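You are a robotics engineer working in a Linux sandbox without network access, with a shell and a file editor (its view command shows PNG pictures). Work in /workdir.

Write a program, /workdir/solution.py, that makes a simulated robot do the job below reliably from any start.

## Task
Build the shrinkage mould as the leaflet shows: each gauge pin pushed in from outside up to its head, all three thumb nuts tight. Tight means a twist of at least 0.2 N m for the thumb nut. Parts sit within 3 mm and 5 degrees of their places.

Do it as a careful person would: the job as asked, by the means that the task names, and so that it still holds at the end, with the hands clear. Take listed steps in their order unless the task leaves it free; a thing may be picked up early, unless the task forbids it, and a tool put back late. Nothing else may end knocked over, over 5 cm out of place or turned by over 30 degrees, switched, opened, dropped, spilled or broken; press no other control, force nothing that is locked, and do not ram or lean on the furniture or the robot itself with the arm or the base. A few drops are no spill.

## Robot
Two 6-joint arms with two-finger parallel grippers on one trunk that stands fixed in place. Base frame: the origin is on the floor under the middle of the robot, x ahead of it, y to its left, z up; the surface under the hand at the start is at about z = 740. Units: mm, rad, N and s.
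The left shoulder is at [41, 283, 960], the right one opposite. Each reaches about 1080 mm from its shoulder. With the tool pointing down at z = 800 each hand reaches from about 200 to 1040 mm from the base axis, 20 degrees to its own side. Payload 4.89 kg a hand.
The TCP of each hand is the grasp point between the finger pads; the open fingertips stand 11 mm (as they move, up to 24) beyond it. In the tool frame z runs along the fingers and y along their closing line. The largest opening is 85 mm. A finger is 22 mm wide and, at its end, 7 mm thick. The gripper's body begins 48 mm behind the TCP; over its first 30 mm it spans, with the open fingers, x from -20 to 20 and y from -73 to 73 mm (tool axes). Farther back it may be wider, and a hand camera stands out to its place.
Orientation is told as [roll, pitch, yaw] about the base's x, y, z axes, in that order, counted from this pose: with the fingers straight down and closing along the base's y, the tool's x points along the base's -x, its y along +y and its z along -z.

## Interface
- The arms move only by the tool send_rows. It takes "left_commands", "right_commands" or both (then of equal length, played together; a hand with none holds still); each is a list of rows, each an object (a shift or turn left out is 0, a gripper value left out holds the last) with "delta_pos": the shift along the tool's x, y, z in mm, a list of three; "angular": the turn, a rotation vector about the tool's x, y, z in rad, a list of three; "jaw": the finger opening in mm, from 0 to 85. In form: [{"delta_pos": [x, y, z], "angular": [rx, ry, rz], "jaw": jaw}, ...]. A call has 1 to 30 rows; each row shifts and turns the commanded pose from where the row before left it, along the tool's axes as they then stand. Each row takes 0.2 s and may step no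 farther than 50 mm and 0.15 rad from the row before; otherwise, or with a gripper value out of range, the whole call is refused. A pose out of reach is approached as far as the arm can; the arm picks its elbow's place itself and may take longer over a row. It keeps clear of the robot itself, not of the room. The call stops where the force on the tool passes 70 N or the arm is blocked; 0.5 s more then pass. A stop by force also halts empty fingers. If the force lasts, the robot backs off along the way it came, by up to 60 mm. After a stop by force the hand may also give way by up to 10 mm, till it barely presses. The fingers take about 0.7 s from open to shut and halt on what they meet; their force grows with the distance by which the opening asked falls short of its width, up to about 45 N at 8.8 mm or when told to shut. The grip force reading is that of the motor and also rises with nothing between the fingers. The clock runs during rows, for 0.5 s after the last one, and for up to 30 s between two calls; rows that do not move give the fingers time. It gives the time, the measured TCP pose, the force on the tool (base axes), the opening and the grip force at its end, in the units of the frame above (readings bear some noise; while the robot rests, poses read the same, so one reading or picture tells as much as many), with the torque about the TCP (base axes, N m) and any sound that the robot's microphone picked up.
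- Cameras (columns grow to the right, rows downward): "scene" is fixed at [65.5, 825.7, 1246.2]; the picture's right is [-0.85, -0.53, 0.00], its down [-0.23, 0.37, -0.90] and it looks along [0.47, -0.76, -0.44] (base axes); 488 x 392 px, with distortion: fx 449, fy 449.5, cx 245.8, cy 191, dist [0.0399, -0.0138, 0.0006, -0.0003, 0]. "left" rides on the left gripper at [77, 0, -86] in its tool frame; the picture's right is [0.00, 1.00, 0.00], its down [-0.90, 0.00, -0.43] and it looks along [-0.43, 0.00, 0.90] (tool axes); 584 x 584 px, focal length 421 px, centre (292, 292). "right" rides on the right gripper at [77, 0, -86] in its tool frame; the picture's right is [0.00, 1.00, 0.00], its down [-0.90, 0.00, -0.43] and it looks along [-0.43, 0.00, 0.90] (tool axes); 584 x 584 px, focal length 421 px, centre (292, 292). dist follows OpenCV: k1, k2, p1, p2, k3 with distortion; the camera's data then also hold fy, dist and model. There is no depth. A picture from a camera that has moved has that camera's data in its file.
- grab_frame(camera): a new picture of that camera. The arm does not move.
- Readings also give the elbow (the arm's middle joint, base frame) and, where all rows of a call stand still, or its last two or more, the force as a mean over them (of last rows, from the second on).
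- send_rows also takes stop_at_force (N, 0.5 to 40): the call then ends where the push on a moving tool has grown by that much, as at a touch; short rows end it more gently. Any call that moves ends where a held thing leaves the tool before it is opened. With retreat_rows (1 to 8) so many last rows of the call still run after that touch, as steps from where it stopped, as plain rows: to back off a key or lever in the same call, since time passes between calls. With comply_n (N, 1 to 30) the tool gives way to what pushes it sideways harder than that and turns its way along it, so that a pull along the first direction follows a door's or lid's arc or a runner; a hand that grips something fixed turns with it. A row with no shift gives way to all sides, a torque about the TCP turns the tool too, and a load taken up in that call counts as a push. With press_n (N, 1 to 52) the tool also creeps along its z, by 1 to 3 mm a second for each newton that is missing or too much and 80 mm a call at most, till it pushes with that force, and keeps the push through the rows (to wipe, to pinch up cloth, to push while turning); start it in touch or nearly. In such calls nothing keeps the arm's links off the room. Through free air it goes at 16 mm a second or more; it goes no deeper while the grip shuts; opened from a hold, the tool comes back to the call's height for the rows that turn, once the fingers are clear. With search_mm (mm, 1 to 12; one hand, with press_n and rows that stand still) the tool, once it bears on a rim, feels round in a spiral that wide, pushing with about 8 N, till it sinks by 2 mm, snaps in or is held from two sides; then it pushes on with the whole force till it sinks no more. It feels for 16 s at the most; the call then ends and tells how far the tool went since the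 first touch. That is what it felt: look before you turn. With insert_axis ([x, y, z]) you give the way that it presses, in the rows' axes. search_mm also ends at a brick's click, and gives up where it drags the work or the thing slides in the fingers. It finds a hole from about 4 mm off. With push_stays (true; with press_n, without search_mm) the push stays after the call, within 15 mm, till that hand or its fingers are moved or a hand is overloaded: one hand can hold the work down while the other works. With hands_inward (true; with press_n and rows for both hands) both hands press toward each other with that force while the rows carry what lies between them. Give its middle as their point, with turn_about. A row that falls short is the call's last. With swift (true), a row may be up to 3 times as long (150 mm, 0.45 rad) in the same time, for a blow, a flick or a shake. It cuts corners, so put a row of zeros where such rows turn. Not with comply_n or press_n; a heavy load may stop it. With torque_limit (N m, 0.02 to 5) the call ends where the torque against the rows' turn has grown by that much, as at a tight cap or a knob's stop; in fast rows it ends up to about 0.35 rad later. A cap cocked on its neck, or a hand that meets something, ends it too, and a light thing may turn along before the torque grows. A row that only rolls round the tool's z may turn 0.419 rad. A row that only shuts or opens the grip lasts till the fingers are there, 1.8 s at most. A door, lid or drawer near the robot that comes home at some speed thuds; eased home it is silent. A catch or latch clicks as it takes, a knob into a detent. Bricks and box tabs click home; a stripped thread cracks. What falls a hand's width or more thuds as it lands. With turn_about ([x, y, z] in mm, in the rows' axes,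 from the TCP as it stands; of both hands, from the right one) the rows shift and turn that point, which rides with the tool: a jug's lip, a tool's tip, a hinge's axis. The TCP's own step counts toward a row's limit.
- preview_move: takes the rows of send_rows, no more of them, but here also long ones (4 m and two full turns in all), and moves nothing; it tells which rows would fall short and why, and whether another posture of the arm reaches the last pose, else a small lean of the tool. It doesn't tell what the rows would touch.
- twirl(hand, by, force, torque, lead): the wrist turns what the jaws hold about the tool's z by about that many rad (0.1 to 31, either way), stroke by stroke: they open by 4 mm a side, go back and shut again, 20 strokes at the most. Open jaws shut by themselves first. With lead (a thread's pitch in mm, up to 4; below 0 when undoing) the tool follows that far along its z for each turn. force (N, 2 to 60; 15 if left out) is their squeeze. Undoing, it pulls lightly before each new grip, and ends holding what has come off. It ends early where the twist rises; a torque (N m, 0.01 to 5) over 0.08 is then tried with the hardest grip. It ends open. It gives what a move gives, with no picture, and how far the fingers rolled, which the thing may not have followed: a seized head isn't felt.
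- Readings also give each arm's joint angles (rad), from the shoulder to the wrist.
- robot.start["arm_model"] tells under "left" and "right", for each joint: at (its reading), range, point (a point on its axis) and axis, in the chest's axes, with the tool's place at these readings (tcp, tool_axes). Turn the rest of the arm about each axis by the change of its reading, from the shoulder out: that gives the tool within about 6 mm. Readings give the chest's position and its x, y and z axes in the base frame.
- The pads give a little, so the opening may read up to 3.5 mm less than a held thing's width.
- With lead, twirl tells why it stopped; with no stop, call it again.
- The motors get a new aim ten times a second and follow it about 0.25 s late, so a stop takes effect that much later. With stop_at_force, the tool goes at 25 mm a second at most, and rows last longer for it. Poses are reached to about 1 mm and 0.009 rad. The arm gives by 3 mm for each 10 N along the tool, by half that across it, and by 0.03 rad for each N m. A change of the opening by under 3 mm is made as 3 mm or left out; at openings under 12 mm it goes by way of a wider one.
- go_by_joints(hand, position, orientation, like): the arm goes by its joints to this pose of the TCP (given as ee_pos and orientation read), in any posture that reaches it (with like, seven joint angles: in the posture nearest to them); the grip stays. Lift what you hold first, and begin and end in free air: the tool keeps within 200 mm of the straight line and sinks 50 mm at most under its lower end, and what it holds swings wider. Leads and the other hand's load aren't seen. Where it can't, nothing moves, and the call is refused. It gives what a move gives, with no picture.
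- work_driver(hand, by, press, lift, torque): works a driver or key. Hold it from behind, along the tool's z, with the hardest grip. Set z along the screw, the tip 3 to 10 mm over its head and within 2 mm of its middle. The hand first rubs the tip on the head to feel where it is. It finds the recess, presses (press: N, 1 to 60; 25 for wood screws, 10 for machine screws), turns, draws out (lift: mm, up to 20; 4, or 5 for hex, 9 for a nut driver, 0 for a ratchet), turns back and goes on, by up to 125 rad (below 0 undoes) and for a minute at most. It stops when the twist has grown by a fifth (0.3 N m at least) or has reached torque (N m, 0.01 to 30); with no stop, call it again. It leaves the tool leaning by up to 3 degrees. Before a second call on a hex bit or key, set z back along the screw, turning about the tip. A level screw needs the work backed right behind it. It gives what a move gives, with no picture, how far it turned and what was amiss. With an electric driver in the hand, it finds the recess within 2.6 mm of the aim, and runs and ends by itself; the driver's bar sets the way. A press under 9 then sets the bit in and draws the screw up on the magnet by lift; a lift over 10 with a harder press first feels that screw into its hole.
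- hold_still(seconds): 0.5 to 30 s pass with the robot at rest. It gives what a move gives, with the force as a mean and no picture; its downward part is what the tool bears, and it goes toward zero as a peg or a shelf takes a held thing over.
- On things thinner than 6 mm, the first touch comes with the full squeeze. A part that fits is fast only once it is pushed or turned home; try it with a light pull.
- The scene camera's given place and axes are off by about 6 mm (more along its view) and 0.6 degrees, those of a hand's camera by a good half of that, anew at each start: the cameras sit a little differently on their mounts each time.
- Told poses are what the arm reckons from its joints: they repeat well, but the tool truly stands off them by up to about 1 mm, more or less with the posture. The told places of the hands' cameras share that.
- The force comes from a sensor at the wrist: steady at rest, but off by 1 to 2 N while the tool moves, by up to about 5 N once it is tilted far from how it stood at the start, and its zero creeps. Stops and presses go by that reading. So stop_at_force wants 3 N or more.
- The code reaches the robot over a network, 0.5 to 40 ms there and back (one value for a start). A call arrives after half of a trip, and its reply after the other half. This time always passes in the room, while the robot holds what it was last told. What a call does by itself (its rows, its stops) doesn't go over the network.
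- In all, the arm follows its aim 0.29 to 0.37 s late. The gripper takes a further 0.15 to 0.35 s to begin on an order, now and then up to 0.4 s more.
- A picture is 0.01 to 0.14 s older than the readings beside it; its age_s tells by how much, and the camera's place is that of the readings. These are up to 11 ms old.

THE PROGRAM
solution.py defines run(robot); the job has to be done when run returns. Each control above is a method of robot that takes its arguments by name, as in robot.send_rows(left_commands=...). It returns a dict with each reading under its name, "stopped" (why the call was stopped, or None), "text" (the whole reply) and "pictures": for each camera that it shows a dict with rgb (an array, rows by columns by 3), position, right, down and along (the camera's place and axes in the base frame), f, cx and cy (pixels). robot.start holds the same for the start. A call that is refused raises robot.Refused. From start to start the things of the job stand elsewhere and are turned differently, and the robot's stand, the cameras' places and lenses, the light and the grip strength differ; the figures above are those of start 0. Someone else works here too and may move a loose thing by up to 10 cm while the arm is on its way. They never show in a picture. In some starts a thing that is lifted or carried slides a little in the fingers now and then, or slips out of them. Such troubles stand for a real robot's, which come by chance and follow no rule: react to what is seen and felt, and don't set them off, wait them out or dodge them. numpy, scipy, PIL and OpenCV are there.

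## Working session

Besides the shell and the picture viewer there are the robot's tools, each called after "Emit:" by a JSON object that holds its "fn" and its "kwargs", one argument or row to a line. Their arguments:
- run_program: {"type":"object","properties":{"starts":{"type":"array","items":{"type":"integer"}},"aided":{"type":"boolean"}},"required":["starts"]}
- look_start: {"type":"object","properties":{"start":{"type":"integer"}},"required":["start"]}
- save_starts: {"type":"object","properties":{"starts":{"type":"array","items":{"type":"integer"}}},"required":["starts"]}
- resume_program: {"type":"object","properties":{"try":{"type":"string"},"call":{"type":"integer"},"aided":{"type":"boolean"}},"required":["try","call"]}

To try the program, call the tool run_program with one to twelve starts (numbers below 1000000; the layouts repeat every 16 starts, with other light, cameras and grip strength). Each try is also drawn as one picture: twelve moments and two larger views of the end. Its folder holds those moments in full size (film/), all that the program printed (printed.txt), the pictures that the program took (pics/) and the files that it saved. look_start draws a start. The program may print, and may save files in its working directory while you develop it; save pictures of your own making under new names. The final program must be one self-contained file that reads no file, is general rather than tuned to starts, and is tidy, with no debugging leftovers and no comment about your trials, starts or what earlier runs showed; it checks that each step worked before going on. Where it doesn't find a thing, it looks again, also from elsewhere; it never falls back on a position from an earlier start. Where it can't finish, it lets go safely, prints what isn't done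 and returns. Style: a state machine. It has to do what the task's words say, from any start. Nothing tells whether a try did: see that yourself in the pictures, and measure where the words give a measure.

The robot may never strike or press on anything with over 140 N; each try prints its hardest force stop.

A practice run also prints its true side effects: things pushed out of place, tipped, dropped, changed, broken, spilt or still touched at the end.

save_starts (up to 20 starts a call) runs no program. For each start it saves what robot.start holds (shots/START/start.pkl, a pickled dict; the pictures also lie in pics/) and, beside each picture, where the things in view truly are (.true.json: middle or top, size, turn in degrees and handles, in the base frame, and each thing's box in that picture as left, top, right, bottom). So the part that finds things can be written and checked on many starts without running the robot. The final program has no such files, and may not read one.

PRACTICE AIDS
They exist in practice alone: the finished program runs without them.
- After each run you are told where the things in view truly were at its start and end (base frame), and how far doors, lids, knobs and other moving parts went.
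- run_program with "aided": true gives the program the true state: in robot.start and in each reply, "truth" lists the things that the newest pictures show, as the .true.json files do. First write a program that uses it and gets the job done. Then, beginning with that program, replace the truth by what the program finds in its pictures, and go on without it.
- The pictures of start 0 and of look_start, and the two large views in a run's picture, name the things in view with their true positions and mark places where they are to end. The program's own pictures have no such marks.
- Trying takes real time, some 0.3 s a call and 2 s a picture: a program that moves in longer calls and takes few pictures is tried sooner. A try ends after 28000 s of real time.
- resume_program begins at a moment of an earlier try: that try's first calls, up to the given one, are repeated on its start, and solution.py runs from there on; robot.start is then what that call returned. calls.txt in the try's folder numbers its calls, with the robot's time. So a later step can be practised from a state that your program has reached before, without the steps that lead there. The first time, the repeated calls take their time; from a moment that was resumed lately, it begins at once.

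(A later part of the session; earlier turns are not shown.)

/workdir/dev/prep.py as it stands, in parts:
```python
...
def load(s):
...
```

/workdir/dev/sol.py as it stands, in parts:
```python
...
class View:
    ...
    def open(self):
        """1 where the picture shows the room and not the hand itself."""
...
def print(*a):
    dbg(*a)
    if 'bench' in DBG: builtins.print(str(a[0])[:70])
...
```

Emit:
{"fn": "run_program", "kwargs": {
  "starts": [78,79,80,81,82,83,84,85,86,87]
}}

```text
start 78: the program ran to its end; ended at 2057 s after 896 calls; force stops 0; side effects: none; picture: runs/017_start78/film.png
truly, at the start (base frame, mm): mould base middle [790.0, 113.0, 778.0], turned 94.0 degrees; mould wall middle [722.0, -229.0, 768.0], turned -94.0 degrees; mould wall middle [768.0, -232.0, 768.0], turned -94.0 degrees; mould wall middle [813.0, -235.0, 768.0], turned -94.0 degrees; mould wall middle [852.0, -358.0, 767.0], turned 87.0 degrees; end block middle [647.0, -333.0, 760.0], turned 155.0 degrees; gauge pin middle [526.0, 389.0, 748.0], turned 89.0 degrees; end block middle [656.0, -63.0, 760.0], turned -42.0 degrees; gauge pin middle [588.0, 450.0, 756.0], turned 41.0 degrees; end block middle [1008.0, -181.0, 760.0], turned 131.0 degrees; gauge pin middle [524.0, 455.0, 750.0], turned 17.0 degrees; end block middle [661.0, -446.0, 760.0], turned -87.0 degrees; gauge pin middle [598.0, 9.0, 748.0], turned -83.0 degrees; end block middle [629.0, -244.0, 760.0], turned -9.0 degrees; gauge pin middle [644.0, -398.0, 748.0], turned -161.0 degrees; end block middle [788.0, -380.0, 760.0], turned -45.0 degrees
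truly, at the end (base frame, mm): mould base middle [790.0, 113.0, 778.0], turned 94.0 degrees; mould wall middle [765.0, 111.0, 776.0], turned -86.0 degrees; mould wall middle [815.0, 114.0, 776.0], turned 94.0 degrees; mould wall middle [715.0, 108.0, 776.0], turned -86.0 degrees; mould wall middle [865.0, 118.0, 776.0], turned 94.0 degrees; end block middle [734.0, 198.0, 776.0], turned 94.0 degrees; gauge pin middle [834.0, 206.0, 776.0], turned 93.0 degrees; end block middle [745.0, 21.0, 776.0], turned -86.0 degrees; gauge pin middle [735.0, 199.0, 776.0], turned 94.0 degrees; end block middle [834.0, 204.0, 776.0], turned 94.0 degrees; gauge pin middle [784.0, 203.0, 776.0], turned 93.0 degrees; end block middle [784.0, 201.0, 776.0], turned -86.0 degrees; gauge pin middle [796.0, 23.0, 776.0], turned -86.0 degrees; end block middle [796.0, 24.0, 776.0], turned -86.0 degrees; end block middle [845.0, 27.0, 776.0], turned -86.0 degrees; gauge pin middle [745.0, 20.0, 776.0], turned -86.0 degrees
carry: the pin has slid in the fingers
The mould is built.

start 79: the program ran to its end; ended at 1824 s after 832 calls; force stops 0; side effects: none; picture: runs/017_start79/film.png
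truly, at the start (base frame, mm): mould base middle [643.0, -51.0, 778.0], turned -90.0 degrees; mould wall middle [567.0, -335.0, 760.0], turned -95.0 degrees; mould wall middle [657.0, -388.0, 768.0], turned -95.0 degrees; mould wall middle [737.0, -330.0, 768.0], turned -94.0 degrees; mould wall middle [767.0, -302.0, 768.0], turned -94.0 degrees; end block middle [807.0, -147.0, 760.0], turned 81.0 degrees; gauge pin middle [644.0, 435.0, 748.0], turned -93.0 degrees; end block middle [457.0, -31.0, 760.0], turned 137.0 degrees; gauge pin middle [510.0, 215.0, 748.0], turned 101.0 degrees; end block middle [579.0, -204.0, 760.0], turned -94.0 degrees; gauge pin middle [436.0, 174.0, 750.0], turned -172.0 degrees; end block middle [835.0, -365.0, 760.0], turned -1.0 degrees; gauge pin middle [449.0, -217.0, 748.0], turned -120.0 degrees; end block middle [537.0, -564.0, 760.0], turned -119.0 degrees; gauge pin middle [756.0, -500.0, 748.0], turned 67.0 degrees; end block middle [473.0, -578.0, 760.0], turned -43.0 degrees
truly, at the end (base frame, mm): mould base middle [643.0, -51.0, 778.0], turned -90.0 degrees; mould wall middle [568.0, -52.0, 776.0], turned 90.0 degrees; mould wall middle [617.0, -52.0, 776.0], turned 90.0 degrees; mould wall middle [718.0, -51.0, 776.0], turned -90.0 degrees; mould wall middle [668.0, -52.0, 776.0], turned 90.0 degrees; end block middle [693.0, -140.0, 776.0], turned 90.0 degrees; end block middle [593.0, -140.0, 776.0], turned -90.0 degrees; end block middle [643.0, -140.0, 776.0], turned -90.0 degrees; gauge pin middle [593.0, -142.0, 776.0], turned -90.0 degrees; gauge pin middle [693.0, -142.0, 776.0], turned -90.0 degrees; end block middle [693.0, 38.0, 776.0], turned -90.0 degrees; gauge pin middle [643.0, -142.0,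 776.0], turned -90.0 degrees; filling frame middle [643.0, -52.0, 810.0], turned -90.0 degrees; thumb nut middle [533.0, -112.0, 820.0], turned -106.0 degrees; thumb nut middle [753.0, -51.0, 820.0], turned 83.0 degrees; thumb nut middle [533.0, 8.0, 820.0], turned -40.0 degrees
carry: the pin slipped out of the fingers
start_pin: the pin has slid in the fingers
pick: the nut slipped out of the fingers
pick: the fingers did not shut on the nut
The mould is built.

start 80: the program ran to its end; ended at 1959 s after 826 calls; force stops 0; side effects: none; picture: runs/017_start80/film.png
truly, at the start (base frame, mm): mould base middle [507.0, -3.0, 778.0], turned -172.0 degrees; mould wall middle [576.0, -309.0, 768.0], turned -94.0 degrees; mould wall middle [847.0, -343.0, 760.0], turned -29.0 degrees; mould wall middle [660.0, -308.0, 768.0], turned -88.0 degrees; mould wall middle [698.0, -301.0, 768.0], turned -94.0 degrees; end block middle [482.0, -211.0, 760.0], turned 148.0 degrees; gauge pin middle [805.0, 371.0, 748.0], turned -152.0 degrees; end block middle [688.0, 69.0, 760.0], turned -166.0 degrees; gauge pin middle [539.0, 380.0, 748.0], turned -115.0 degrees; end block middle [388.0, -506.0, 760.0], turned -177.0 degrees; gauge pin middle [504.0, 472.0, 748.0], turned 7.0 degrees; end block middle [569.0, -443.0, 760.0], turned 10.0 degrees; gauge pin middle [366.0, -195.0, 748.0], turned 69.0 degrees; end block middle [651.0, -486.0, 760.0], turned 72.0 degrees; gauge pin middle [444.0, -416.0, 761.0], turned 0.0 degrees; end block middle [465.0, -459.0, 760.0], turned 112.0 degrees
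truly, at the end (base frame, mm): mould base middle [507.0, -3.0, 778.0], turned -172.0 degrees; mould wall middle [518.0, -77.0, 776.0], turned -172.0 degrees; mould wall middle [504.0, 22.0, 776.0], turned -172.0 degrees; mould wall middle [511.0, -27.0, 776.0], turned -172.0 degrees; mould wall middle [496.0, 71.0, 776.0], turned -172.0 degrees; end block middle [427.0, -65.0, 776.0], turned 8.0 degrees; gauge pin middle [596.0, 10.0, 776.0], turned 9.0 degrees; end block middle [588.0, 59.0, 776.0], turned 8.0 degrees; gauge pin middle [411.0, 34.0, 776.0], turned -172.0 degrees; end block middle [412.0, 34.0, 776.0], turned 8.0 degrees; gauge pin middle [590.0, 59.0, 776.0], turned 8.0 degrees; end block middle [602.0, -39.0, 776.0], turned -172.0 degrees; gauge pin middle [425.0, -65.0, 776.0], turned -172.0 degrees; end block middle [595.0, 10.0, 776.0], turned -172.0 degrees; gauge pin middle [418.0, -15.0, 776.0], turned -172.0 degrees; end block middle [419.0, -15.0, 776.0], turned 8.0 degrees
carry: the nut has slid in the fingers
The mould is built.

start 81: the program ran to its end; ended at 1961 s after 802 calls; force stops 0; side effects: none; picture: runs/017_start81/film.png
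truly, at the start (base frame, mm): mould base middle [745.0, -34.0, 778.0], turned 92.0 degrees; mould wall middle [674.0, -290.0, 768.0], turned -90.0 degrees; mould wall middle [720.0, -290.0, 768.0], turned -90.0 degrees; mould wall middle [766.0, -290.0, 768.0], turned -90.0 degrees; mould wall middle [812.0, -290.0, 768.0], turned -90.0 degrees; end block middle [869.0, -286.0, 760.0], turned 26.0 degrees; gauge pin middle [591.0, 436.0, 748.0], turned -22.0 degrees; end block middle [571.0, 34.0, 760.0], turned 132.0 degrees; gauge pin middle [461.0, 243.0, 748.0], turned -99.0 degrees; end block middle [564.0, -546.0, 760.0], turned -95.0 degrees; gauge pin middle [519.0, 143.0, 748.0], turned 134.0 degrees; end block middle [604.0, -317.0, 760.0], turned 29.0 degrees; gauge pin middle [603.0, -398.0, 748.0], turned -157.0 degrees; end block middle [713.0, -482.0, 760.0], turned -105.0 degrees; gauge pin middle [533.0, -82.0, 748.0], turned 68.0 degrees; end block middle [696.0, -434.0, 760.0], turned 96.0 degrees
truly, at the end (base frame, mm): mould base middle [745.0, -34.0, 778.0], turned 92.0 degrees; mould wall middle [671.0, -37.0, 776.0], turned -88.0 degrees; mould wall middle [771.0, -33.0, 776.0], turned -88.0 degrees; mould wall middle [821.0, -32.0, 776.0], turned -88.0 degrees; end block middle [799.0, -121.0, 776.0], turned -88.0 degrees; gauge pin middle [799.0, -123.0, 776.0], turned -88.0 degrees; gauge pin middle [749.0, -124.0, 776.0], turned -88.0 degrees; end block middle [749.0, -123.0, 776.0], turned 92.0 degrees; filling frame middle [745.0, -34.0, 810.0], turned 92.0 degrees; thumb nut middle [635.0, -38.0, 820.0], turned 74.0 degrees; thumb nut middle [853.0, 30.0, 820.0], turned -158.0 degrees; thumb nut middle [857.0, -90.0, 820.0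], turned -42.0 degrees
carry: the nut has slid in the fingers
carry: the nut has slid in the fingers
carry: the nut has slid in the fingers
The mould is built.

start 82: the program ran to its end; ended at 1713 s after 717 calls; force stops 0; side effects: none; picture: runs/017_start82/film.png
truly, at the start (base frame, mm): mould base middle [525.0, -50.0, 778.0], turned -90.0 degrees; mould wall middle [519.0, -342.0, 768.0], turned -92.0 degrees; mould wall middle [597.0, -293.0, 768.0], turned -77.0 degrees; mould wall middle [720.0, -80.0, 760.0], turned -85.0 degrees; mould wall middle [657.0, -348.0, 768.0], turned -92.0 degrees; end block middle [727.0, -255.0, 760.0], turned -37.0 degrees; gauge pin middle [345.0, -14.0, 748.0], turned -111.0 degrees; end block middle [347.0, -102.0, 760.0], turned -146.0 degrees; gauge pin middle [332.0, 220.0, 756.0], turned 1.0 degrees; end block middle [727.0, -382.0, 760.0], turned -177.0 degrees; gauge pin middle [450.0, 316.0, 748.0], turned -91.0 degrees; end block middle [433.0, -496.0, 760.0], turned 8.0 degrees; gauge pin middle [409.0, -570.0, 748.0], turned 22.0 degrees; end block middle [647.0, -543.0, 760.0], turned -125.0 degrees; gauge pin middle [460.0, -231.0, 748.0], turned 103.0 degrees; end block middle [576.0, -540.0, 760.0], turned -82.0 degrees
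truly, at the end (base frame, mm): mould base middle [525.0, -50.0, 778.0], turned -90.0 degrees; mould wall middle [600.0, -50.0, 776.0], turned -90.0 degrees; mould wall middle [450.0, -50.0, 776.0], turned 90.0 degrees; mould wall middle [500.0, -50.0, 776.0], turned 90.0 degrees; mould wall middle [550.0, -50.0, 776.0], turned 90.0 degrees; end block middle [575.0, -139.0, 776.0], turned -90.0 degrees; gauge pin middle [525.0, 40.0, 776.0], turned 90.0 degrees; end block middle [475.0, -139.0, 776.0], turned -90.0 degrees; gauge pin middle [575.0, 40.0, 776.0], turned 90.0 degrees; end block middle [525.0, -139.0, 776.0], turned -90.0 degrees; gauge pin middle [475.0, 40.0, 776.0], turned 90.0 degrees; end block middle [475.0, 39.0, 776.0], turned 90.0 degrees; gauge pin middle [525.0, -141.0, 776.0], turned -90.0 degrees; end block middle [525.0, 39.0, 776.0], turned -90.0 degrees; end block middle [575.0, 39.0, 776.0], turned -90.0 degrees; filling frame middle [525.0, -50.0, 810.0], turned -90.0 degrees
The mould is built.

start 83: the program ran to its end; ended at 1943 s after 860 calls; force stops 0; side effects: none; picture: runs/017_start83/film.png
truly, at the start (base frame, mm): mould base middle [649.0, 111.0, 778.0], turned 93.0 degrees; mould wall middle [573.0, -178.0, 768.0], turned -90.0 degrees; mould wall middle [619.0, -178.0, 768.0], turned -90.0 degrees; mould wall middle [665.0, -178.0, 768.0], turned -90.0 degrees; mould wall middle [711.0, -178.0, 768.0], turned -90.0 degrees; end block middle [437.0, 167.0, 760.0], turned -39.0 degrees; gauge pin middle [393.0, 365.0, 756.0], turned -79.0 degrees; end block middle [668.0, -347.0, 760.0], turned -52.0 degrees; gauge pin middle [565.0, 609.0, 748.0], turned -52.0 degrees; end block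 middle [774.0, -133.0, 760.0], turned -7.0 degrees; gauge pin middle [473.0, 503.0, 748.0], turned -90.0 degrees; end block middle [361.0, -249.0, 760.0], turned 5.0 degrees; gauge pin middle [610.0, -365.0, 748.0], turned 60.0 degrees; end block middle [461.0, 101.0, 760.0], turned 157.0 degrees; gauge pin middle [545.0, -428.0, 748.0], turned -79.0 degrees; end block middle [497.0, -307.0, 760.0], turned 61.0 degrees
truly, at the end (base frame, mm): mould base middle [649.0, 111.0, 778.0], turned 93.0 degrees; mould wall middle [624.0, 110.0, 776.0], turned -87.0 degrees; mould wall middle [574.0, 107.0, 776.0], turned -87.0 degrees; mould wall middle [674.0, 113.0, 776.0], turned -87.0 degrees; mould wall middle [724.0, 115.0, 776.0], turned -87.0 degrees; end block middle [644.0, 200.0, 776.0], turned -87.0 degrees; gauge pin middle [644.0, 202.0, 776.0], turned 93.0 degrees; end block middle [654.0, 23.0, 776.0], turned -87.0 degrees; gauge pin middle [693.0, 204.0, 776.0], turned 94.0 degrees; end block middle [704.0, 26.0, 776.0], turned -87.0 degrees; gauge pin middle [593.0, 198.0, 776.0], turned 93.0 degrees; end block middle [693.0, 203.0, 776.0], turned 93.0 degrees; gauge pin middle [654.0, 21.0, 776.0], turned -87.0 degrees; end block middle [594.0, 197.0, 776.0], turned -87.0 degrees; gauge pin middle [704.0, 24.0, 776.0], turned -86.0 degrees; end block middle [604.0, 20.0, 776.0], turned 93.0 degrees
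carry: the block slipped out of the fingers
start_pin: the pin has slid in the fingers
carry: the pin slipped out of the fingers
carry: the pin slipped out of the fingers
carry: the pin has slid in the fingers
carry: the nut has slid in the fingers
The mould is built.

start 84: the program ran to its end; ended at 1811 s after 799 calls; force stops 0; side effects: none; picture: runs/017_start84/film.png
truly, at the start (base frame, mm): mould base middle [718.0, 42.0, 778.0], turned 179.0 degrees; mould wall middle [832.0, -111.0, 760.0], turned -177.0 degrees; mould wall middle [770.0, -240.0, 768.0], turned -90.0 degrees; mould wall middle [816.0, -240.0, 768.0], turned -90.0 degrees; mould wall middle [935.0, -263.0, 765.0], turned 19.0 degrees; end block middle [667.0, -372.0, 760.0], turned 150.0 degrees; gauge pin middle [761.0, 547.0, 748.0], turned 92.0 degrees; end block middle [946.0, 15.0, 760.0], turned 131.0 degrees; gauge pin middle [548.0, 124.0, 748.0], turned 173.0 degrees; end block middle [671.0, -266.0, 760.0], turned -134.0 degrees; gauge pin middle [654.0, 283.0, 748.0], turned 140.0 degrees; end block middle [560.0, 15.0, 760.0], turned -89.0 degrees; gauge pin middle [556.0, -135.0, 756.0], turned 27.0 degrees; end block middle [545.0, -402.0, 760.0], turned -81.0 degrees; gauge pin middle [692.0, -436.0, 748.0], turned -94.0 degrees; end block middle [819.0, -426.0, 760.0], turned -68.0 degrees
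truly, at the end (base frame, mm): mould base middle [718.0, 42.0, 778.0], turned 179.0 degrees; mould wall middle [719.0, 17.0, 776.0], turned 180.0 degrees; mould wall middle [719.0, 67.0, 776.0], turned 179.0 degrees; mould wall middle [719.0, 116.0, 776.0], turned 179.0 degrees; mould wall middle [718.0, -33.0, 776.0], turned -1.0 degrees; end block middle [630.0, 43.0, 776.0], turned 0.0 degrees; end block middle [808.0, 91.0, 776.0], turned 180.0 degrees; gauge pin middle [629.0, 93.0, 776.0], turned 179.0 degrees; end block middle [806.0, -9.0, 776.0], turned 0.0 degrees; gauge pin middle [628.0, 43.0, 776.0], turned 180.0 degrees; end block middle [629.0, -7.0, 776.0], turned 179.0 degrees; gauge pin middle [809.0, 41.0, 776.0], turned 0.0 degrees; end block middle [630.0, 92.0, 776.0], turned 179.0 degrees; gauge pin middle [808.0, -9.0, 776.0], turned -1.0 degrees; end block middle [807.0, 41.0, 776.0], turned -1.0 degrees; gauge pin middle [628.0, -7.0, 776.0], turned 180.0 degrees
carry: the nut has slid in the fingers
The mould is built.

start 85: the program ran to its end; ended at 2259 s after 987 calls; force stops 0; side effects: none; picture: runs/017_start85/film.png
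truly, at the start (base frame, mm): mould base middle [492.0, 17.0, 778.0], turned -88.0 degrees; mould wall middle [480.0, -246.0, 768.0], turned -96.0 degrees; mould wall middle [742.0, -344.0, 760.0], turned -94.0 degrees; mould wall middle [572.0, -256.0, 768.0], turned -96.0 degrees; mould wall middle [678.0, -151.0, 760.0], turned -85.0 degrees; end block middle [714.0, 44.0, 760.0], turned -5.0 degrees; gauge pin middle [616.0, 433.0, 748.0], turned 95.0 degrees; end block middle [731.0, -207.0, 760.0], turned -81.0 degrees; gauge pin middle [481.0, 400.0, 748.0], turned 85.0 degrees; end block middle [445.0, -435.0, 760.0], turned -54.0 degrees; gauge pin middle [423.0, 459.0, 748.0], turned -141.0 degrees; end block middle [504.0, -571.0, 760.0], turned 55.0 degrees; gauge pin middle [413.0, -176.0, 748.0], turned -46.0 degrees; end block middle [647.0, -490.0, 760.0], turned 120.0 degrees; gauge pin middle [323.0, -65.0, 748.0], turned 56.0 degrees; end block middle [519.0, -480.0, 760.0], turned -161.0 degrees
truly, at the end (base frame, mm): mould base middle [492.0, 17.0, 778.0], turned -88.0 degrees; mould wall middle [467.0, 16.0, 776.0], turned 92.0 degrees; mould wall middle [517.0, 18.0, 776.0], turned 92.0 degrees; mould wall middle [417.0, 13.0, 776.0], turned 92.0 degrees; mould wall middle [567.0, 20.0, 776.0], turned -88.0 degrees; end block middle [538.0, 107.0, 776.0], turned -88.0 degrees; end block middle [546.0, -70.0, 776.0], turned -88.0 degrees; gauge pin middle [489.0, 107.0, 776.0], turned 93.0 degrees; end block middle [438.0, 103.0, 776.0], turned -88.0 degrees; gauge pin middle [438.0, 105.0, 776.0], turned 92.0 degrees; end block middle [489.0, 105.0, 776.0], turned -87.0 degrees; gauge pin middle [495.0, -73.0, 776.0], turned -88.0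 degrees; end block middle [495.0, -72.0, 776.0], turned 92.0 degrees; gauge pin middle [446.0, -75.0, 776.0], turned -88.0 degrees; end block middle [446.0, -74.0, 776.0], turned -88.0 degrees; gauge pin middle [545.0, -72.0, 776.0], turned -88.0 degrees
carry: the wall slipped out of the fingers
carry: the block slipped out of the fingers
carry: the pin slipped out of the fingers
carry: the pin slipped out of the fingers
carry: the pin slipped out of the fingers
start_pin: something is in the way of the pin
start_pin: something is in the way of the pin
pick: the fingers did not shut on the pin
carry: the nut slipped out of the fingers
The mould is built.

start 86: the program ran to its end; ended at 1650 s after 708 calls; force stops 0; side effects: none; picture: runs/017_start86/film.png
truly, at the start (base frame, mm): mould base middle [575.0, 0.0, 778.0], turned -90.0 degrees; mould wall middle [545.0, -269.0, 760.0], turned 88.0 degrees; mould wall middle [774.0, -289.0, 760.0], turned 101.0 degrees; mould wall middle [666.0, -290.0, 768.0], turned -90.0 degrees; mould wall middle [712.0, -290.0, 768.0], turned -90.0 degrees; end block middle [510.0, -328.0, 760.0], turned -3.0 degrees; gauge pin middle [419.0, 140.0, 748.0], turned -109.0 degrees; end block middle [749.0, -7.0, 760.0], turned -160.0 degrees; gauge pin middle [551.0, 453.0, 748.0], turned 67.0 degrees; end block middle [578.0, -430.0, 760.0], turned 82.0 degrees; gauge pin middle [377.0, 122.0, 748.0], turned -93.0 degrees; end block middle [500.0, -452.0, 760.0], turned 98.0 degrees; gauge pin middle [641.0, -147.0, 748.0], turned -158.0 degrees; end block middle [731.0, -457.0, 760.0], turned 109.0 degrees; gauge pin middle [499.0, -398.0, 748.0], turned -64.0 degrees; end block middle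 [451.0, -501.0, 760.0], turned 112.0 degrees
truly, at the end (base frame, mm): mould base middle [575.0, 0.0, 778.0], turned -90.0 degrees; mould wall middle [550.0, 0.0, 776.0], turned -90.0 degrees; mould wall middle [500.0, 0.0, 776.0], turned -90.0 degrees; mould wall middle [650.0, -1.0, 776.0], turned -90.0 degrees; mould wall middle [600.0, 0.0, 776.0], turned 90.0 degrees; end block middle [525.0, -89.0, 776.0], turned -90.0 degrees; gauge pin middle [525.0, 90.0, 776.0], turned 90.0 degrees; end block middle [624.0, -89.0, 776.0], turned 90.0 degrees; gauge pin middle [575.0, 90.0, 776.0], turned 91.0 degrees; end block middle [575.0, -89.0, 776.0], turned 90.0 degrees; gauge pin middle [625.0, 90.0, 776.0], turned 90.0 degrees; end block middle [525.0, 89.0, 776.0], turned 90.0 degrees; gauge pin middle [624.0, -91.0, 776.0], turned -90.0 degrees; end block middle [625.0, 89.0, 776.0], turned 90.0 degrees; gauge pin middle [524.0, -90.0, 776.0], turned -90.0 degrees; end block middle [575.0, 89.0, 776.0], turned 90.0 degrees
The mould is built.

start 87: the program ran to its end; ended at 1305 s after 710 calls; force stops 0; side effects: none; picture: runs/017_start87/film.png
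truly, at the start (base frame, mm): mould base middle [580.0, -9.0, 778.0], turned -1.0 degrees; mould wall middle [595.0, -319.0, 760.0], turned 92.0 degrees; mould wall middle [692.0, -373.0, 768.0], turned 91.0 degrees; mould wall middle [716.0, -290.0, 768.0], turned -90.0 degrees; mould wall middle [881.0, -346.0, 760.0], turned 42.0 degrees; end block middle [739.0, -80.0, 760.0], turned 88.0 degrees; gauge pin middle [465.0, 333.0, 756.0], turned 5.0 degrees; end block middle [806.0, -14.0, 760.0], turned -128.0 degrees; gauge pin middle [708.0, 436.0, 748.0], turned -26.0 degrees; end block middle [458.0, -507.0, 760.0], turned -96.0 degrees; gauge pin middle [790.0, 64.0, 748.0], turned -86.0 degrees; end block middle [526.0, -522.0, 760.0], turned -83.0 degrees; gauge pin middle [535.0, -342.0, 748.0], turned 52.0 degrees; end block middle [561.0, -236.0, 760.0], turned 179.0 degrees; gauge pin middle [670.0, -514.0, 748.0], turned 119.0 degrees; end block middle [536.0, -422.0, 760.0], turned 113.0 degrees
truly, at the end (base frame, mm): mould base middle [580.0, -9.0, 778.0], turned -1.0 degrees; mould wall middle [580.0, -35.0, 776.0], turned -1.0 degrees; mould wall middle [581.0, 65.0, 776.0], turned -1.0 degrees; mould wall middle [580.0, 15.0, 776.0], turned 179.0 degrees; mould wall middle [579.0, -84.0, 776.0], turned -1.0 degrees; end block middle [668.0, -60.0, 776.0], turned -1.0 degrees; gauge pin middle [490.0, 42.0, 776.0], turned 179.0 degrees; end block middle [669.0, -11.0, 776.0], turned 179.0 degrees; gauge pin middle [708.0, 436.0, 748.0], turned -26.0 degrees; end block middle [669.0, 39.0, 776.0], turned 179.0 degrees; gauge pin middle [670.0, 39.0, 776.0], turned -1.0 degrees; end block middle [491.0, -9.0, 776.0], turned -1.0 degrees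; gauge pin middle [535.0, -342.0, 748.0], turned 52.0 degrees; end block middle [490.0, -59.0, 776.0], turned 179.0 degrees; end block middle [492.0, 41.0, 776.0], turned 179.0 degrees; gauge pin middle [713.0, -244.0, 756.0], turned 180.0 degrees
inspect: the wall is not where it was
pick: the fingers met something on their way to the pin
pick: the fingers met something on their way to the pin
pick: the fingers met something on their way to the pin
pick: the fingers met something on their way to the pin
pick: the fingers met something on their way to the pin
pick: the fingers met something on their way to the pin
pick: the fingers met something on their way to the pin
Not done: 3 x pin, 1 x frame, 3 x nut
```

```bash
cd /workdir; cat runs/017_start87/printed.txt; grep -n "" runs/017_start87/calls.txt | sed -n '440,520p' | cut -c1-200
```

```text
inspect: the wall is not where it was
pick: the fingers met something on their way to the pin
pick: the fingers met something on their way to the pin
pick: the fingers met something on their way to the pin
pick: the fingers met something on their way to the pin
pick: the fingers met something on their way to the pin
pick: the fingers met something on their way to the pin
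pick: the fingers met something on their way to the pin
Not done: 3 x pin, 1 x frame, 3 x nut
440:440 874.6 s send_rows
441:441 874.6 s grab_frame
442:442 877.4 s send_rows
443:443 878.3 s send_rows
444:444 880.6 s send_rows
445:445 881.6 s send_rows
446:446 882.9 s send_rows
447:447 884.2 s send_rows
448:448 889.0 s send_rows
449:449 889.0 s grab_frame
450:450 893.4 s send_rows
451:451 893.4 s grab_frame
452:452 895.4 s send_rows
453:453 895.4 s grab_frame
454:454 900.8 s send_rows
455:455 900.8 s grab_frame
456:456 911.9 s send_rows
457:457 911.9 s grab_frame
458:458 913.4 s send_rows
459:459 913.4 s grab_frame
460:460 916.0 s send_rows
461:461 916.9 s send_rows
462:462 919.2 s send_rows
463:463 920.3 s send_rows
464:464 922.0 s send_rows
465:465 922.0 s grab_frame
466:466 923.4 s send_rows
467:467 925.2 s send_rows
468:468 925.2 s grab_frame
469:469 926.2 s send_rows
470:470 928.1 s send_rows
471:471 930.2 s send_rows
472:472 931.7 s send_rows
473:473 933.2 s send_rows
474:474 935.6 s send_rows
475:475 935.6 s grab_frame
476:476 937.2 s send_rows
477:477 937.2 s grab_frame
478:478 939.6 s send_rows
479:479 940.5 s send_rows
480:480 942.8 s send_rows
481:481 943.9 s send_rows
482:482 945.4 s send_rows
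483:483 945.4 s grab_frame
484:484 946.8 s send_rows
485:485 948.5 s send_rows
486:486 948.6 s grab_frame
487:487 949.5 s send_rows
488:488 951.4 s send_rows
489:489 953.0 s send_rows
490:490 954.5 s send_rows
491:491 956.0 s send_rows
492:492 958.4 s send_rows
493:493 958.4 s grab_frame
494:494 959.9 s send_rows
495:495 960.0 s grab_frame
496:496 962.6 s send_rows
497:497 963.5 s send_rows
498:498 965.8 s send_rows
499:499 966.9 s send_rows
500:500 968.2 s send_rows
501:501 969.5 s send_rows
502:502 972.0 s send_rows
503:503 972.1 s grab_frame
504:504 977.2 s send_rows
505:505 977.2 s grab_frame
506:506 984.0 s send_rows
507:507 986.9 s send_rows
508:508 987.0 s grab_frame
509:509 993.5 s send_rows
510:510 993.6 s grab_frame
511:511 1001.1 s send_rows
512:512 1001.1 s grab_frame
513:513 1002.6 s send_rows
514:514 1002.6 s grab_frame
515:515 1005.0 s send_rows
516:516 1005.9 s send_rows
517:517 1008.2 s send_rows
518:518 1009.4 s send_rows
519:519 1011.1 s send_rows
520:520 1011.1 s grab_frame
```

View /workdir/runs/017_start87/film.png

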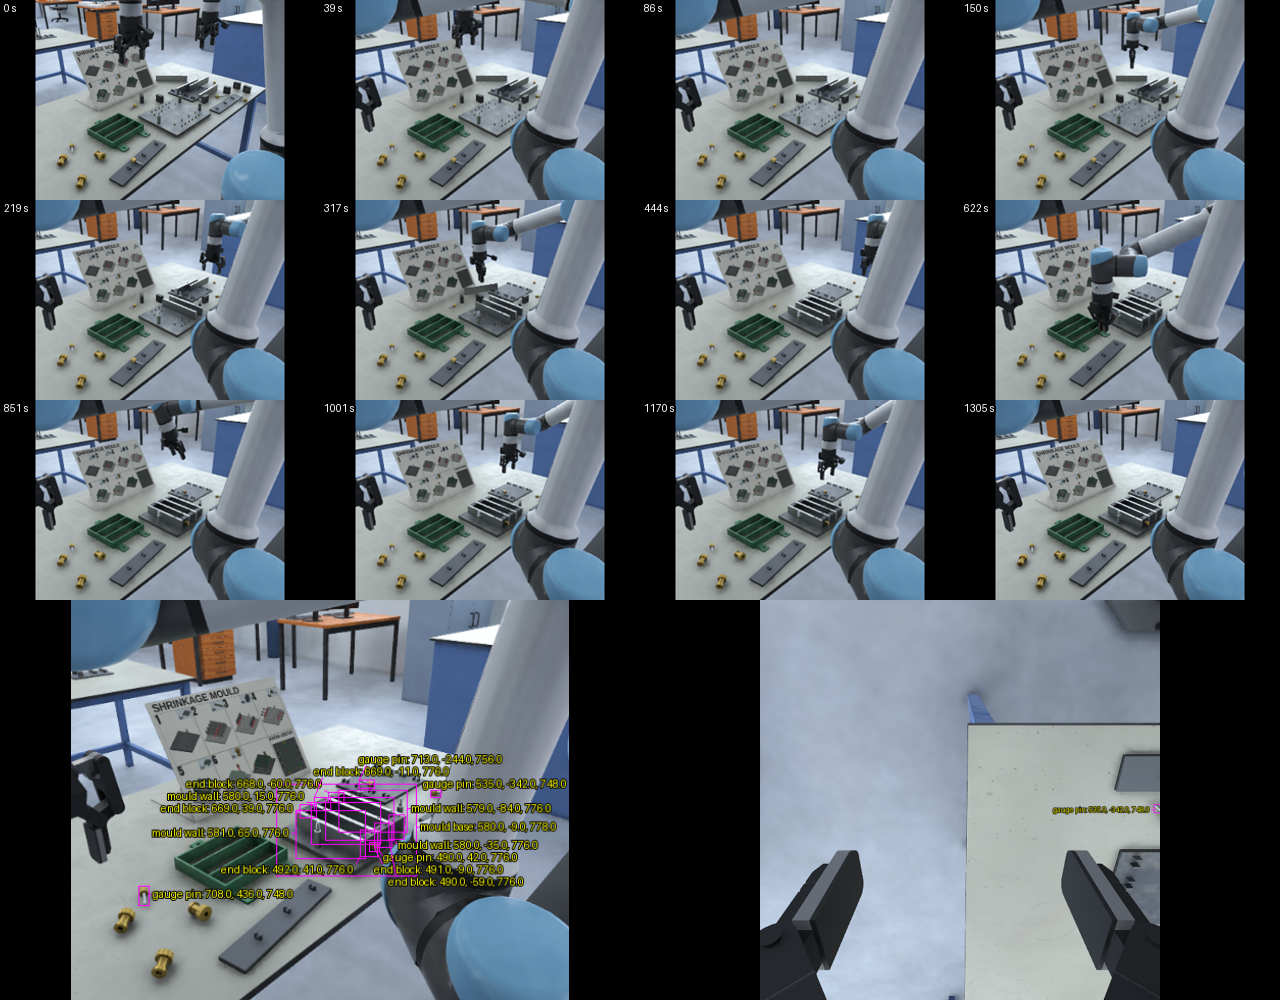

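```bash
cd /workdir && ls runs/017_start87/pics/*.png | sed 's/.*\///' | tr '\n' ' '; python3 - <<'E'
import json,glob,os,numpy as np
for f in sorted(glob.glob('runs/017_start87/pics/*.json'),key=lambda p:int(os.path.basename(p).split('_')[0])):
    n=int(os.path.basename(f).split('_')[0])
    if 395<n<530:
        c=json.load(open(f)); p=np.array(c['position']); a=np.array(c['along']); 
        print(os.path.basename(f), p.round(), (p+a*(748-p[2])/a[2]).round())
E
```

```text
000_left.png 000_right.png 000_scene.png 004_left.png 006_left.png 008_left.png 011_left.png 013_left.png 016_left.png 018_left.png 020_left.png 023_left.png 027_right.png 029_right.png 031_right.png 034_right.png 036_right.png 038_right.png 041_right.png 043_right.png 045_right.png 048_right.png 050_right.png 053_right.png 055_right.png 058_right.png 061_right.png 067_left.png 069_left.png 072_left.png 074_left.png 077_left.png 079_left.png 084_right.png 086_right.png 097_right.png 104_right.png 107_right.png 109_right.png 119_right.png 126_right.png 129_right.png 131_right.png 140_right.png 148_right.png 150_right.png 160_right.png 166_right.png 169_right.png 171_right.png 174_right.png 176_right.png 179_right.png 181_right.png 183_right.png 185_right.png 194_right.png 201_right.png 203_right.png 205_right.png 214_right.png 220_right.png 223_right.png 225_right.png 233_right.png 240_right.png 242_right.png 244_right.png 253_right.png 259_right.png 263_right.png 265_right.png 274_right.png 281_right.png 283_right.png 285_right.png 296_right.png 303_right.png 305_right.png 307_right.png 317_right.png 323_right.png 325_right.png 327_right.png 333_right.png 337_right.png 340_right.png 344_right.png 346_right.png 348_right.png 354_right.png 360_right.png 363_right.png 367_right.png 369_right.png 371_right.png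 378_right.png 382_right.png 385_right.png 389_right.png 392_right.png 394_right.png 400_right.png 404_right.png 411_right.png 413_right.png 422_right.png 424_right.png 426_right.png 428_right.png 431_right.png 433_right.png 439_right.png 442_right.png 449_right.png 451_right.png 460_right.png 462_right.png 464_right.png 466_right.png 468_right.png 470_right.png 479_right.png 481_right.png 483_right.png 485_right.png 487_right.png 489_right.png 497_right.png 499_right.png 501_right.png 504_right.png 506_right.png 508_right.png 514_right.png 517_right.png 524_right.png 526_right.png 532_right.png 536_right.png 543_right.png 545_right.png 553_right.png 555_right.png 558_right.png 560_right.png 563_right.png 565_right.png 571_right.png 574_right.png 581_right.png 583_right.png 591_right.png 593_right.png 596_right.png 598_right.png 600_right.png 602_right.png 608_right.png 611_right.png 618_right.png 620_right.png 626_right.png 630_right.png 637_right.png 639_right.png 645_right.png 648_right.png 655_right.png 657_right.png 663_right.png 666_right.png 673_right.png 676_right.png 682_right.png 685_right.png 692_right.png 694_right.png 700_right.png 703_right.png 710_right.png 712_right.png 721_right.png 723_right.png 725_right.png 727_right.png 729_right.png 731_right.png 737_right.png 740_right.png 747_right.png 749_right.png 755_right.png 758_right.png 400_right.json [ 376. -440.  868.] [ 396. -414.  748.]
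404_right.json [ 617. -246.  894.] [ 687. -245.  748.]
411_right.json [ 651. -180.  950.] [ 747. -180.  748.]
413_right.json [ 617. -245.  940.] [ 708. -245.  748.]
422_right.json [ 675. -113. 1054.] [ 744. -243.  748.]
424_right.json [ 580. -347. 1043.] [ 741. -212.  748.]
426_right.json [ 714. -210. 1081.] [ 715. -207.  748.]
428_right.json [ 581. -146. 1044.] [ 742. -281.  748.]
431_right.json [ 681. -179.  966.] [ 732. -182.  748.]
433_right.json [ 641. -241.  957.] [ 691. -246.  748.]
439_right.json [ 631. -240.  868.] [ 673. -242.  748.]
442_right.json [ 617. -245.  894.] [ 686. -244.  748.]
449_right.json [ 648. -180.  950.] [ 745. -180.  748.]
451_right.json [ 613. -245.  940.] [ 706. -245.  748.]
460_right.json [ 713. -207. 1081.] [ 716. -206.  748.]
462_right.json [ 580. -145. 1044.] [ 741. -282.  748.]
464_right.json [ 714. -283. 1079.] [ 713. -285.  748.]
466_right.json [ 569. -245. 1056.] [ 752. -245.  748.]
468_right.json [ 662. -309.  961.] [ 727. -310.  748.]
470_right.json [ 631. -242.  953.] [ 693. -244.  748.]
479_right.json [ 710. -230. 1080.] [ 709. -225.  748.]
481_right.json [ 575. -166. 1044.] [ 737. -303.  748.]
483_right.json [ 708. -305. 1079.] [ 710. -307.  748.]
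485_right.json [ 566. -266. 1058.] [ 745. -266.  748.]
487_right.json [ 660. -309.  958.] [ 738. -309.  748.]
489_right.json [ 626. -243.  948.] [ 699. -245.  748.]
497_right.json [ 711. -259. 1080.] [ 711. -262.  748.]
499_right.json [ 566. -221. 1056.] [ 748. -222.  748.]
501_right.json [ 468. -221.  993.] [ 765. -221.  748.]
504_right.json [ 583. -418.  993.] [ 731. -161.  748.]
506_right.json [ 656. -310.  956.] [ 740. -309.  748.]
508_right.json [ 622. -244.  946.] [ 701. -244.  748.]
514_right.json [ 620. -242.  864.] [ 669. -243.  748.]
517_right.json [ 612. -246.  896.] [ 682. -246.  748.]
524_right.json [ 649. -180.  951.] [ 746. -181.  748.]
526_right.json [ 614. -244.  939.] [ 706. -244.  748.]
```

```bash
cd /workdir && python3 - <<'E'
from PIL import Image, ImageDraw
ns=[404,413,426,433,439,442,451,470,489]
s=Image.new('RGB',(1260,1260))
for k,n in enumerate(ns):
    im=Image.open(f'runs/017_start87/pics/{n}_right.png').convert('RGB').resize((420,420),Image.LANCZOS); ImageDraw.Draw(im).text((4,4),str(n),fill=(255,255,0)); s.paste(im,(k%3*420,k//3*420))
s.save('view/a.png')
E
sed -n 510,558p src/50_finding.py
```

```text
            things += [refit(Thing("frame", start), near, None, (6, 4, 3, 2), level > BENCH) for start in starts]
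        if level == BENCH and things and things[0].score > 0.6:
            break
    return distinct(things, 999, 0.35)


def dimness(view):
    """1 where a view is much darker than the bench, -1 where it is about as bright."""
    return np.clip((np.percentile(view.light[:340:4, ::4], 75) - view.light - 0.35) / 0.12, -1, 1)


def find_plates(kind, views, others):
    """The wall rack, or the pin trays: dark plates that only have to be kept clear of."""
    a, b = SHAPES[kind].solids[0].half[:2]
    plan, shares = Plan(views, BENCH_AREA, 3.0), np.linspace(-1, 1, 7)
    dim = plan.mean(dimness, BENCH + 8)[0]
    rims = [[p for k in shares for s in (-1, 1) for p in ((k * (a - 6), s * (b + e)), (s * (a + e), k * (b - 6)))]
            for e in (-5, 8)]
    things = []
    for score, x, y, yaw in plan.sweep(lambda _: [(dim, rims[0]), (-dim, rims[1])], range(0, 180, 2), 5, 2 * b):
        T = level_pose(x, y, BENCH, yaw)
        if all(np.linalg.norm((other.place - T[:3, 3])[:2]) > 110 for other in others):
            near, blockers = facing(views, T, 5), bodies_of(others)
            T = refit(Thing(kind, T), near, blockers, (7, 5, 3, 2)).T
            clips = Shape([Solid(s.T, s.half) for s in SHAPES[kind].solids[1:]])
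            ways = [T, T @ pose(axes=about(UP, 180))]
            T = max(ways, key=lambda way: fit_edges(near, clips, way, (2, 2, 0, 0, 0, 0.1), (3, 2))[1])
            things.append(Thing(kind, T, score))
    return distinct(things, 2 * b, 0.5)[:2] if kind == "tray" else distinct(things, 999, 0.3)


def find_leaflet(views):
    """The leaflet, found by the dark picture at its lower right."""
    def paleness(view):
        return np.clip((view.light - np.median(view.light[::4, ::4]) + 0.45) / 0.25, -1, 1)

    plan, probes = Plan(views, BENCH_AREA, 4.0), []
    for height, dark in {5: False, 25: True, 65: True, 104: True, 122: False}.items():
        x, _, z = carry(LEAFLET_LEAN, (0, 0, height))
        light = plan.mean(paleness, BENCH + z)[0]
        probes.append((-light if dark else light, [(x, y) for y in (-188, -152, -116)]))
        if dark:
            probes.append((light, [(x, -205), (x, -98)]))
    things = []
    for _, x, y, yaw in plan.sweep(lambda _: probes, range(-40, 41, 4), 6, 25):
        T = level_pose(x, y, BENCH, yaw)
        near = facing(views, T @ pose((40, -150, 60)))
        things.append(refit(Thing("leaflet", T), near, None, (10, 7, 5, 3, 2)))
    return distinct(things, 999, 0.3)
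```

View /workdir/view/a.png

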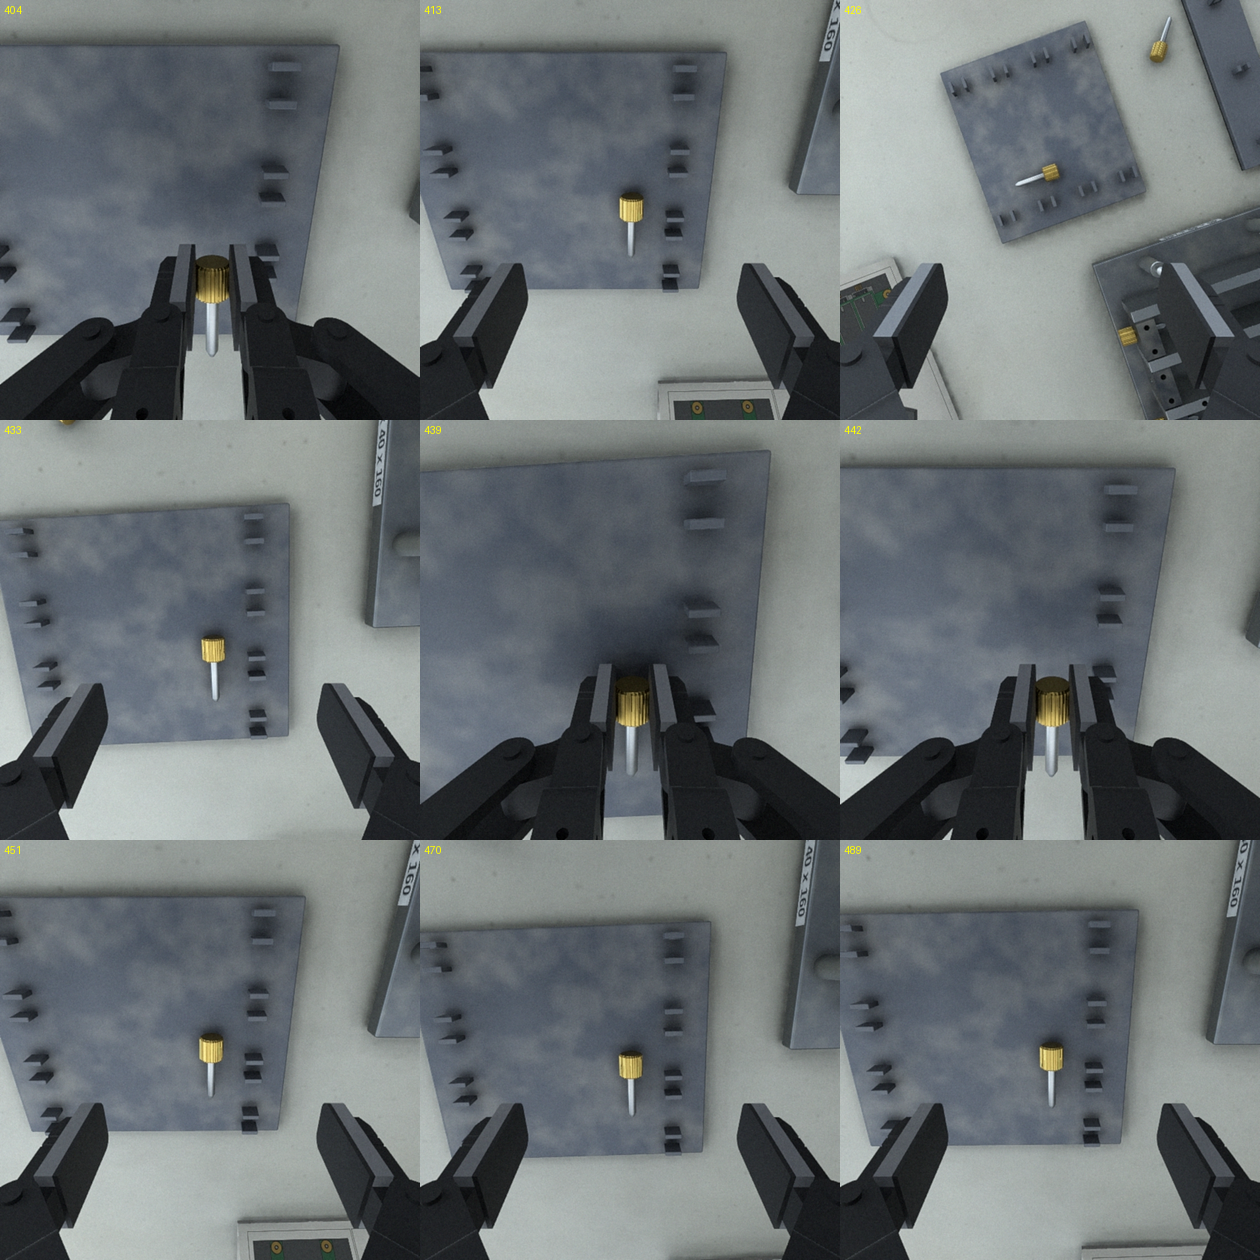

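```bash
cd /workdir && for d in runs/01[0-6]_*; do echo -n "$(basename $d) "; grep -m3 '^   \(rack\|tray\) ' $d/log.txt | awk '{printf "%s %s | ", $1,$2}'; echo; done | column -c 200; grep -m3 '^   \(rack\|tray\) ' runs/016_start71/log.txt; sed -n 1,80p src/50_finding.py; du -sh runs; df -h . | tail -1
```

```text
   rack 0.48 [ 692.15 -290.47  740.  ] yaw 90 rise 0.0
   tray 0.84 [476.19 310.15 740.  ] yaw 99 rise 0.0
   tray 0.69 [ 470.49 -300.06  740.  ] yaw -90 rise 0.0


# --------------------------------------------------------------------------- finding things

BENCH_AREA = (260, 1120, -720, 720)
CORNERS = np.array(list(itertools.product((-1.0, 1.0), repeat=3)))
BOX_EDGES = np.array([(i, j) for i, j in itertools.combinations(range(8), 2) if (CORNERS[i] != CORNERS[j]).sum() == 1])

# How far a fit may be expected to shift (mm) and turn (degrees) each kind of thing.
FREEDOM = {"wall": (3, 3, 3, 0.3, 2, 2), "block": (3, 3, 3, 0.5, 0.5, 4), "frame": (4, 4, 1, 0, 0, 2),
           "pin": (3, 3, 3, 0, 6, 8), "nut": (3, 3, 3, 0, 5, 8), "tray": (4, 4, 0, 0, 0, 2),
           "rack": (4, 4, 0, 0, 0, 2), "leaflet": (6, 6, 0, 0, 0, 2)}


class Plan:
    """A grid over part of the bench, on which the views are laid together at a chosen level."""

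    def __init__(self, views, area, cell):
        self.views, self.cell = views, cell
        self.xy = np.stack(np.meshgrid(np.arange(area[0], area[1], cell), np.arange(area[2], area[3], cell)), -1)

    def layers(self, channel, z):
        points = np.concatenate([self.xy, np.full(self.xy.shape[:2] + (1,), z)], -1)
        for view in self.views:
            uv = view.project(points)
            shown = sample(view.open, uv) > 0.99
            if shown.any():
                yield view, sample(channel(view), uv), shown

    def mean(self, channel, z):
        """The mean of the views at this level, and where any of them shows it."""
        total, count = np.zeros((2,) + self.xy.shape[:2], np.float32)
        for _, layer, shown in self.layers(channel, z):
            total += layer * shown
            count += shown
        return total / np.maximum(count, 1), count > 0

    def sweep(self, probes, yaws, count, gap):
        """The best places (score, x, y, yaw) for a pattern. probes(yaw) gives (map, offsets) pairs."""
        best = np.full(self.xy.shape[:2], -9, np.float32)
        best_yaw, (rows, columns) = np.zeros_like(best), best.shape
        for yaw in yaws:
            total, number = np.zeros_like(best), 0
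            for values, offsets in probes(yaw):
                cells = np.rint(np.asarray(offsets) @ about(UP, yaw)[:2, :2].T / self.cell).astype(int)
                pad = np.abs(cells).max()
                padded = np.pad(values, pad)
                for i, j in cells + pad:
                    total += padded[j:j + rows, i:i + columns]
                number += len(cells)
            total /= number
            best_yaw[total > best] = yaw
            np.maximum(best, total, out=best)
        found = []
        for _ in range(count):
            j, i = np.unravel_index(best.argmax(), best.shape)
            found.append((float(best[j, i]), *self.xy[j, i], float(best_yaw[j, i])))
            cv2.circle(best, (int(i), int(j)), int(gap / self.cell), -9, -1)
        return found


def facing(views, T, most=4):
    """The nearest views that show a place."""
    place = T[:3, 3]
    showing = [v for v in views if v.within(v.project(place), 5)]
    return sorted(showing, key=lambda v: np.linalg.norm(v.eye - place) * (1 if v.sees(place[None])[0] else 2))[:most]


def distinct(things, gap, least):
    """The best-fitting things, no two of them nearer than the gap."""
    kept = []
    for thing in sorted(things, key=lambda t: -t.score):
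        if thing.score > least and all(apart(thing.T, other.T) > gap for other in kept):
            kept.append(thing)
    return kept


def inside(area, place):
    return area[0] < place[0] < area[1] and area[2] < place[1] < area[3]

11G	runs
/dev/vda        252G   13G   69G  15% /bash: column: command not found
```

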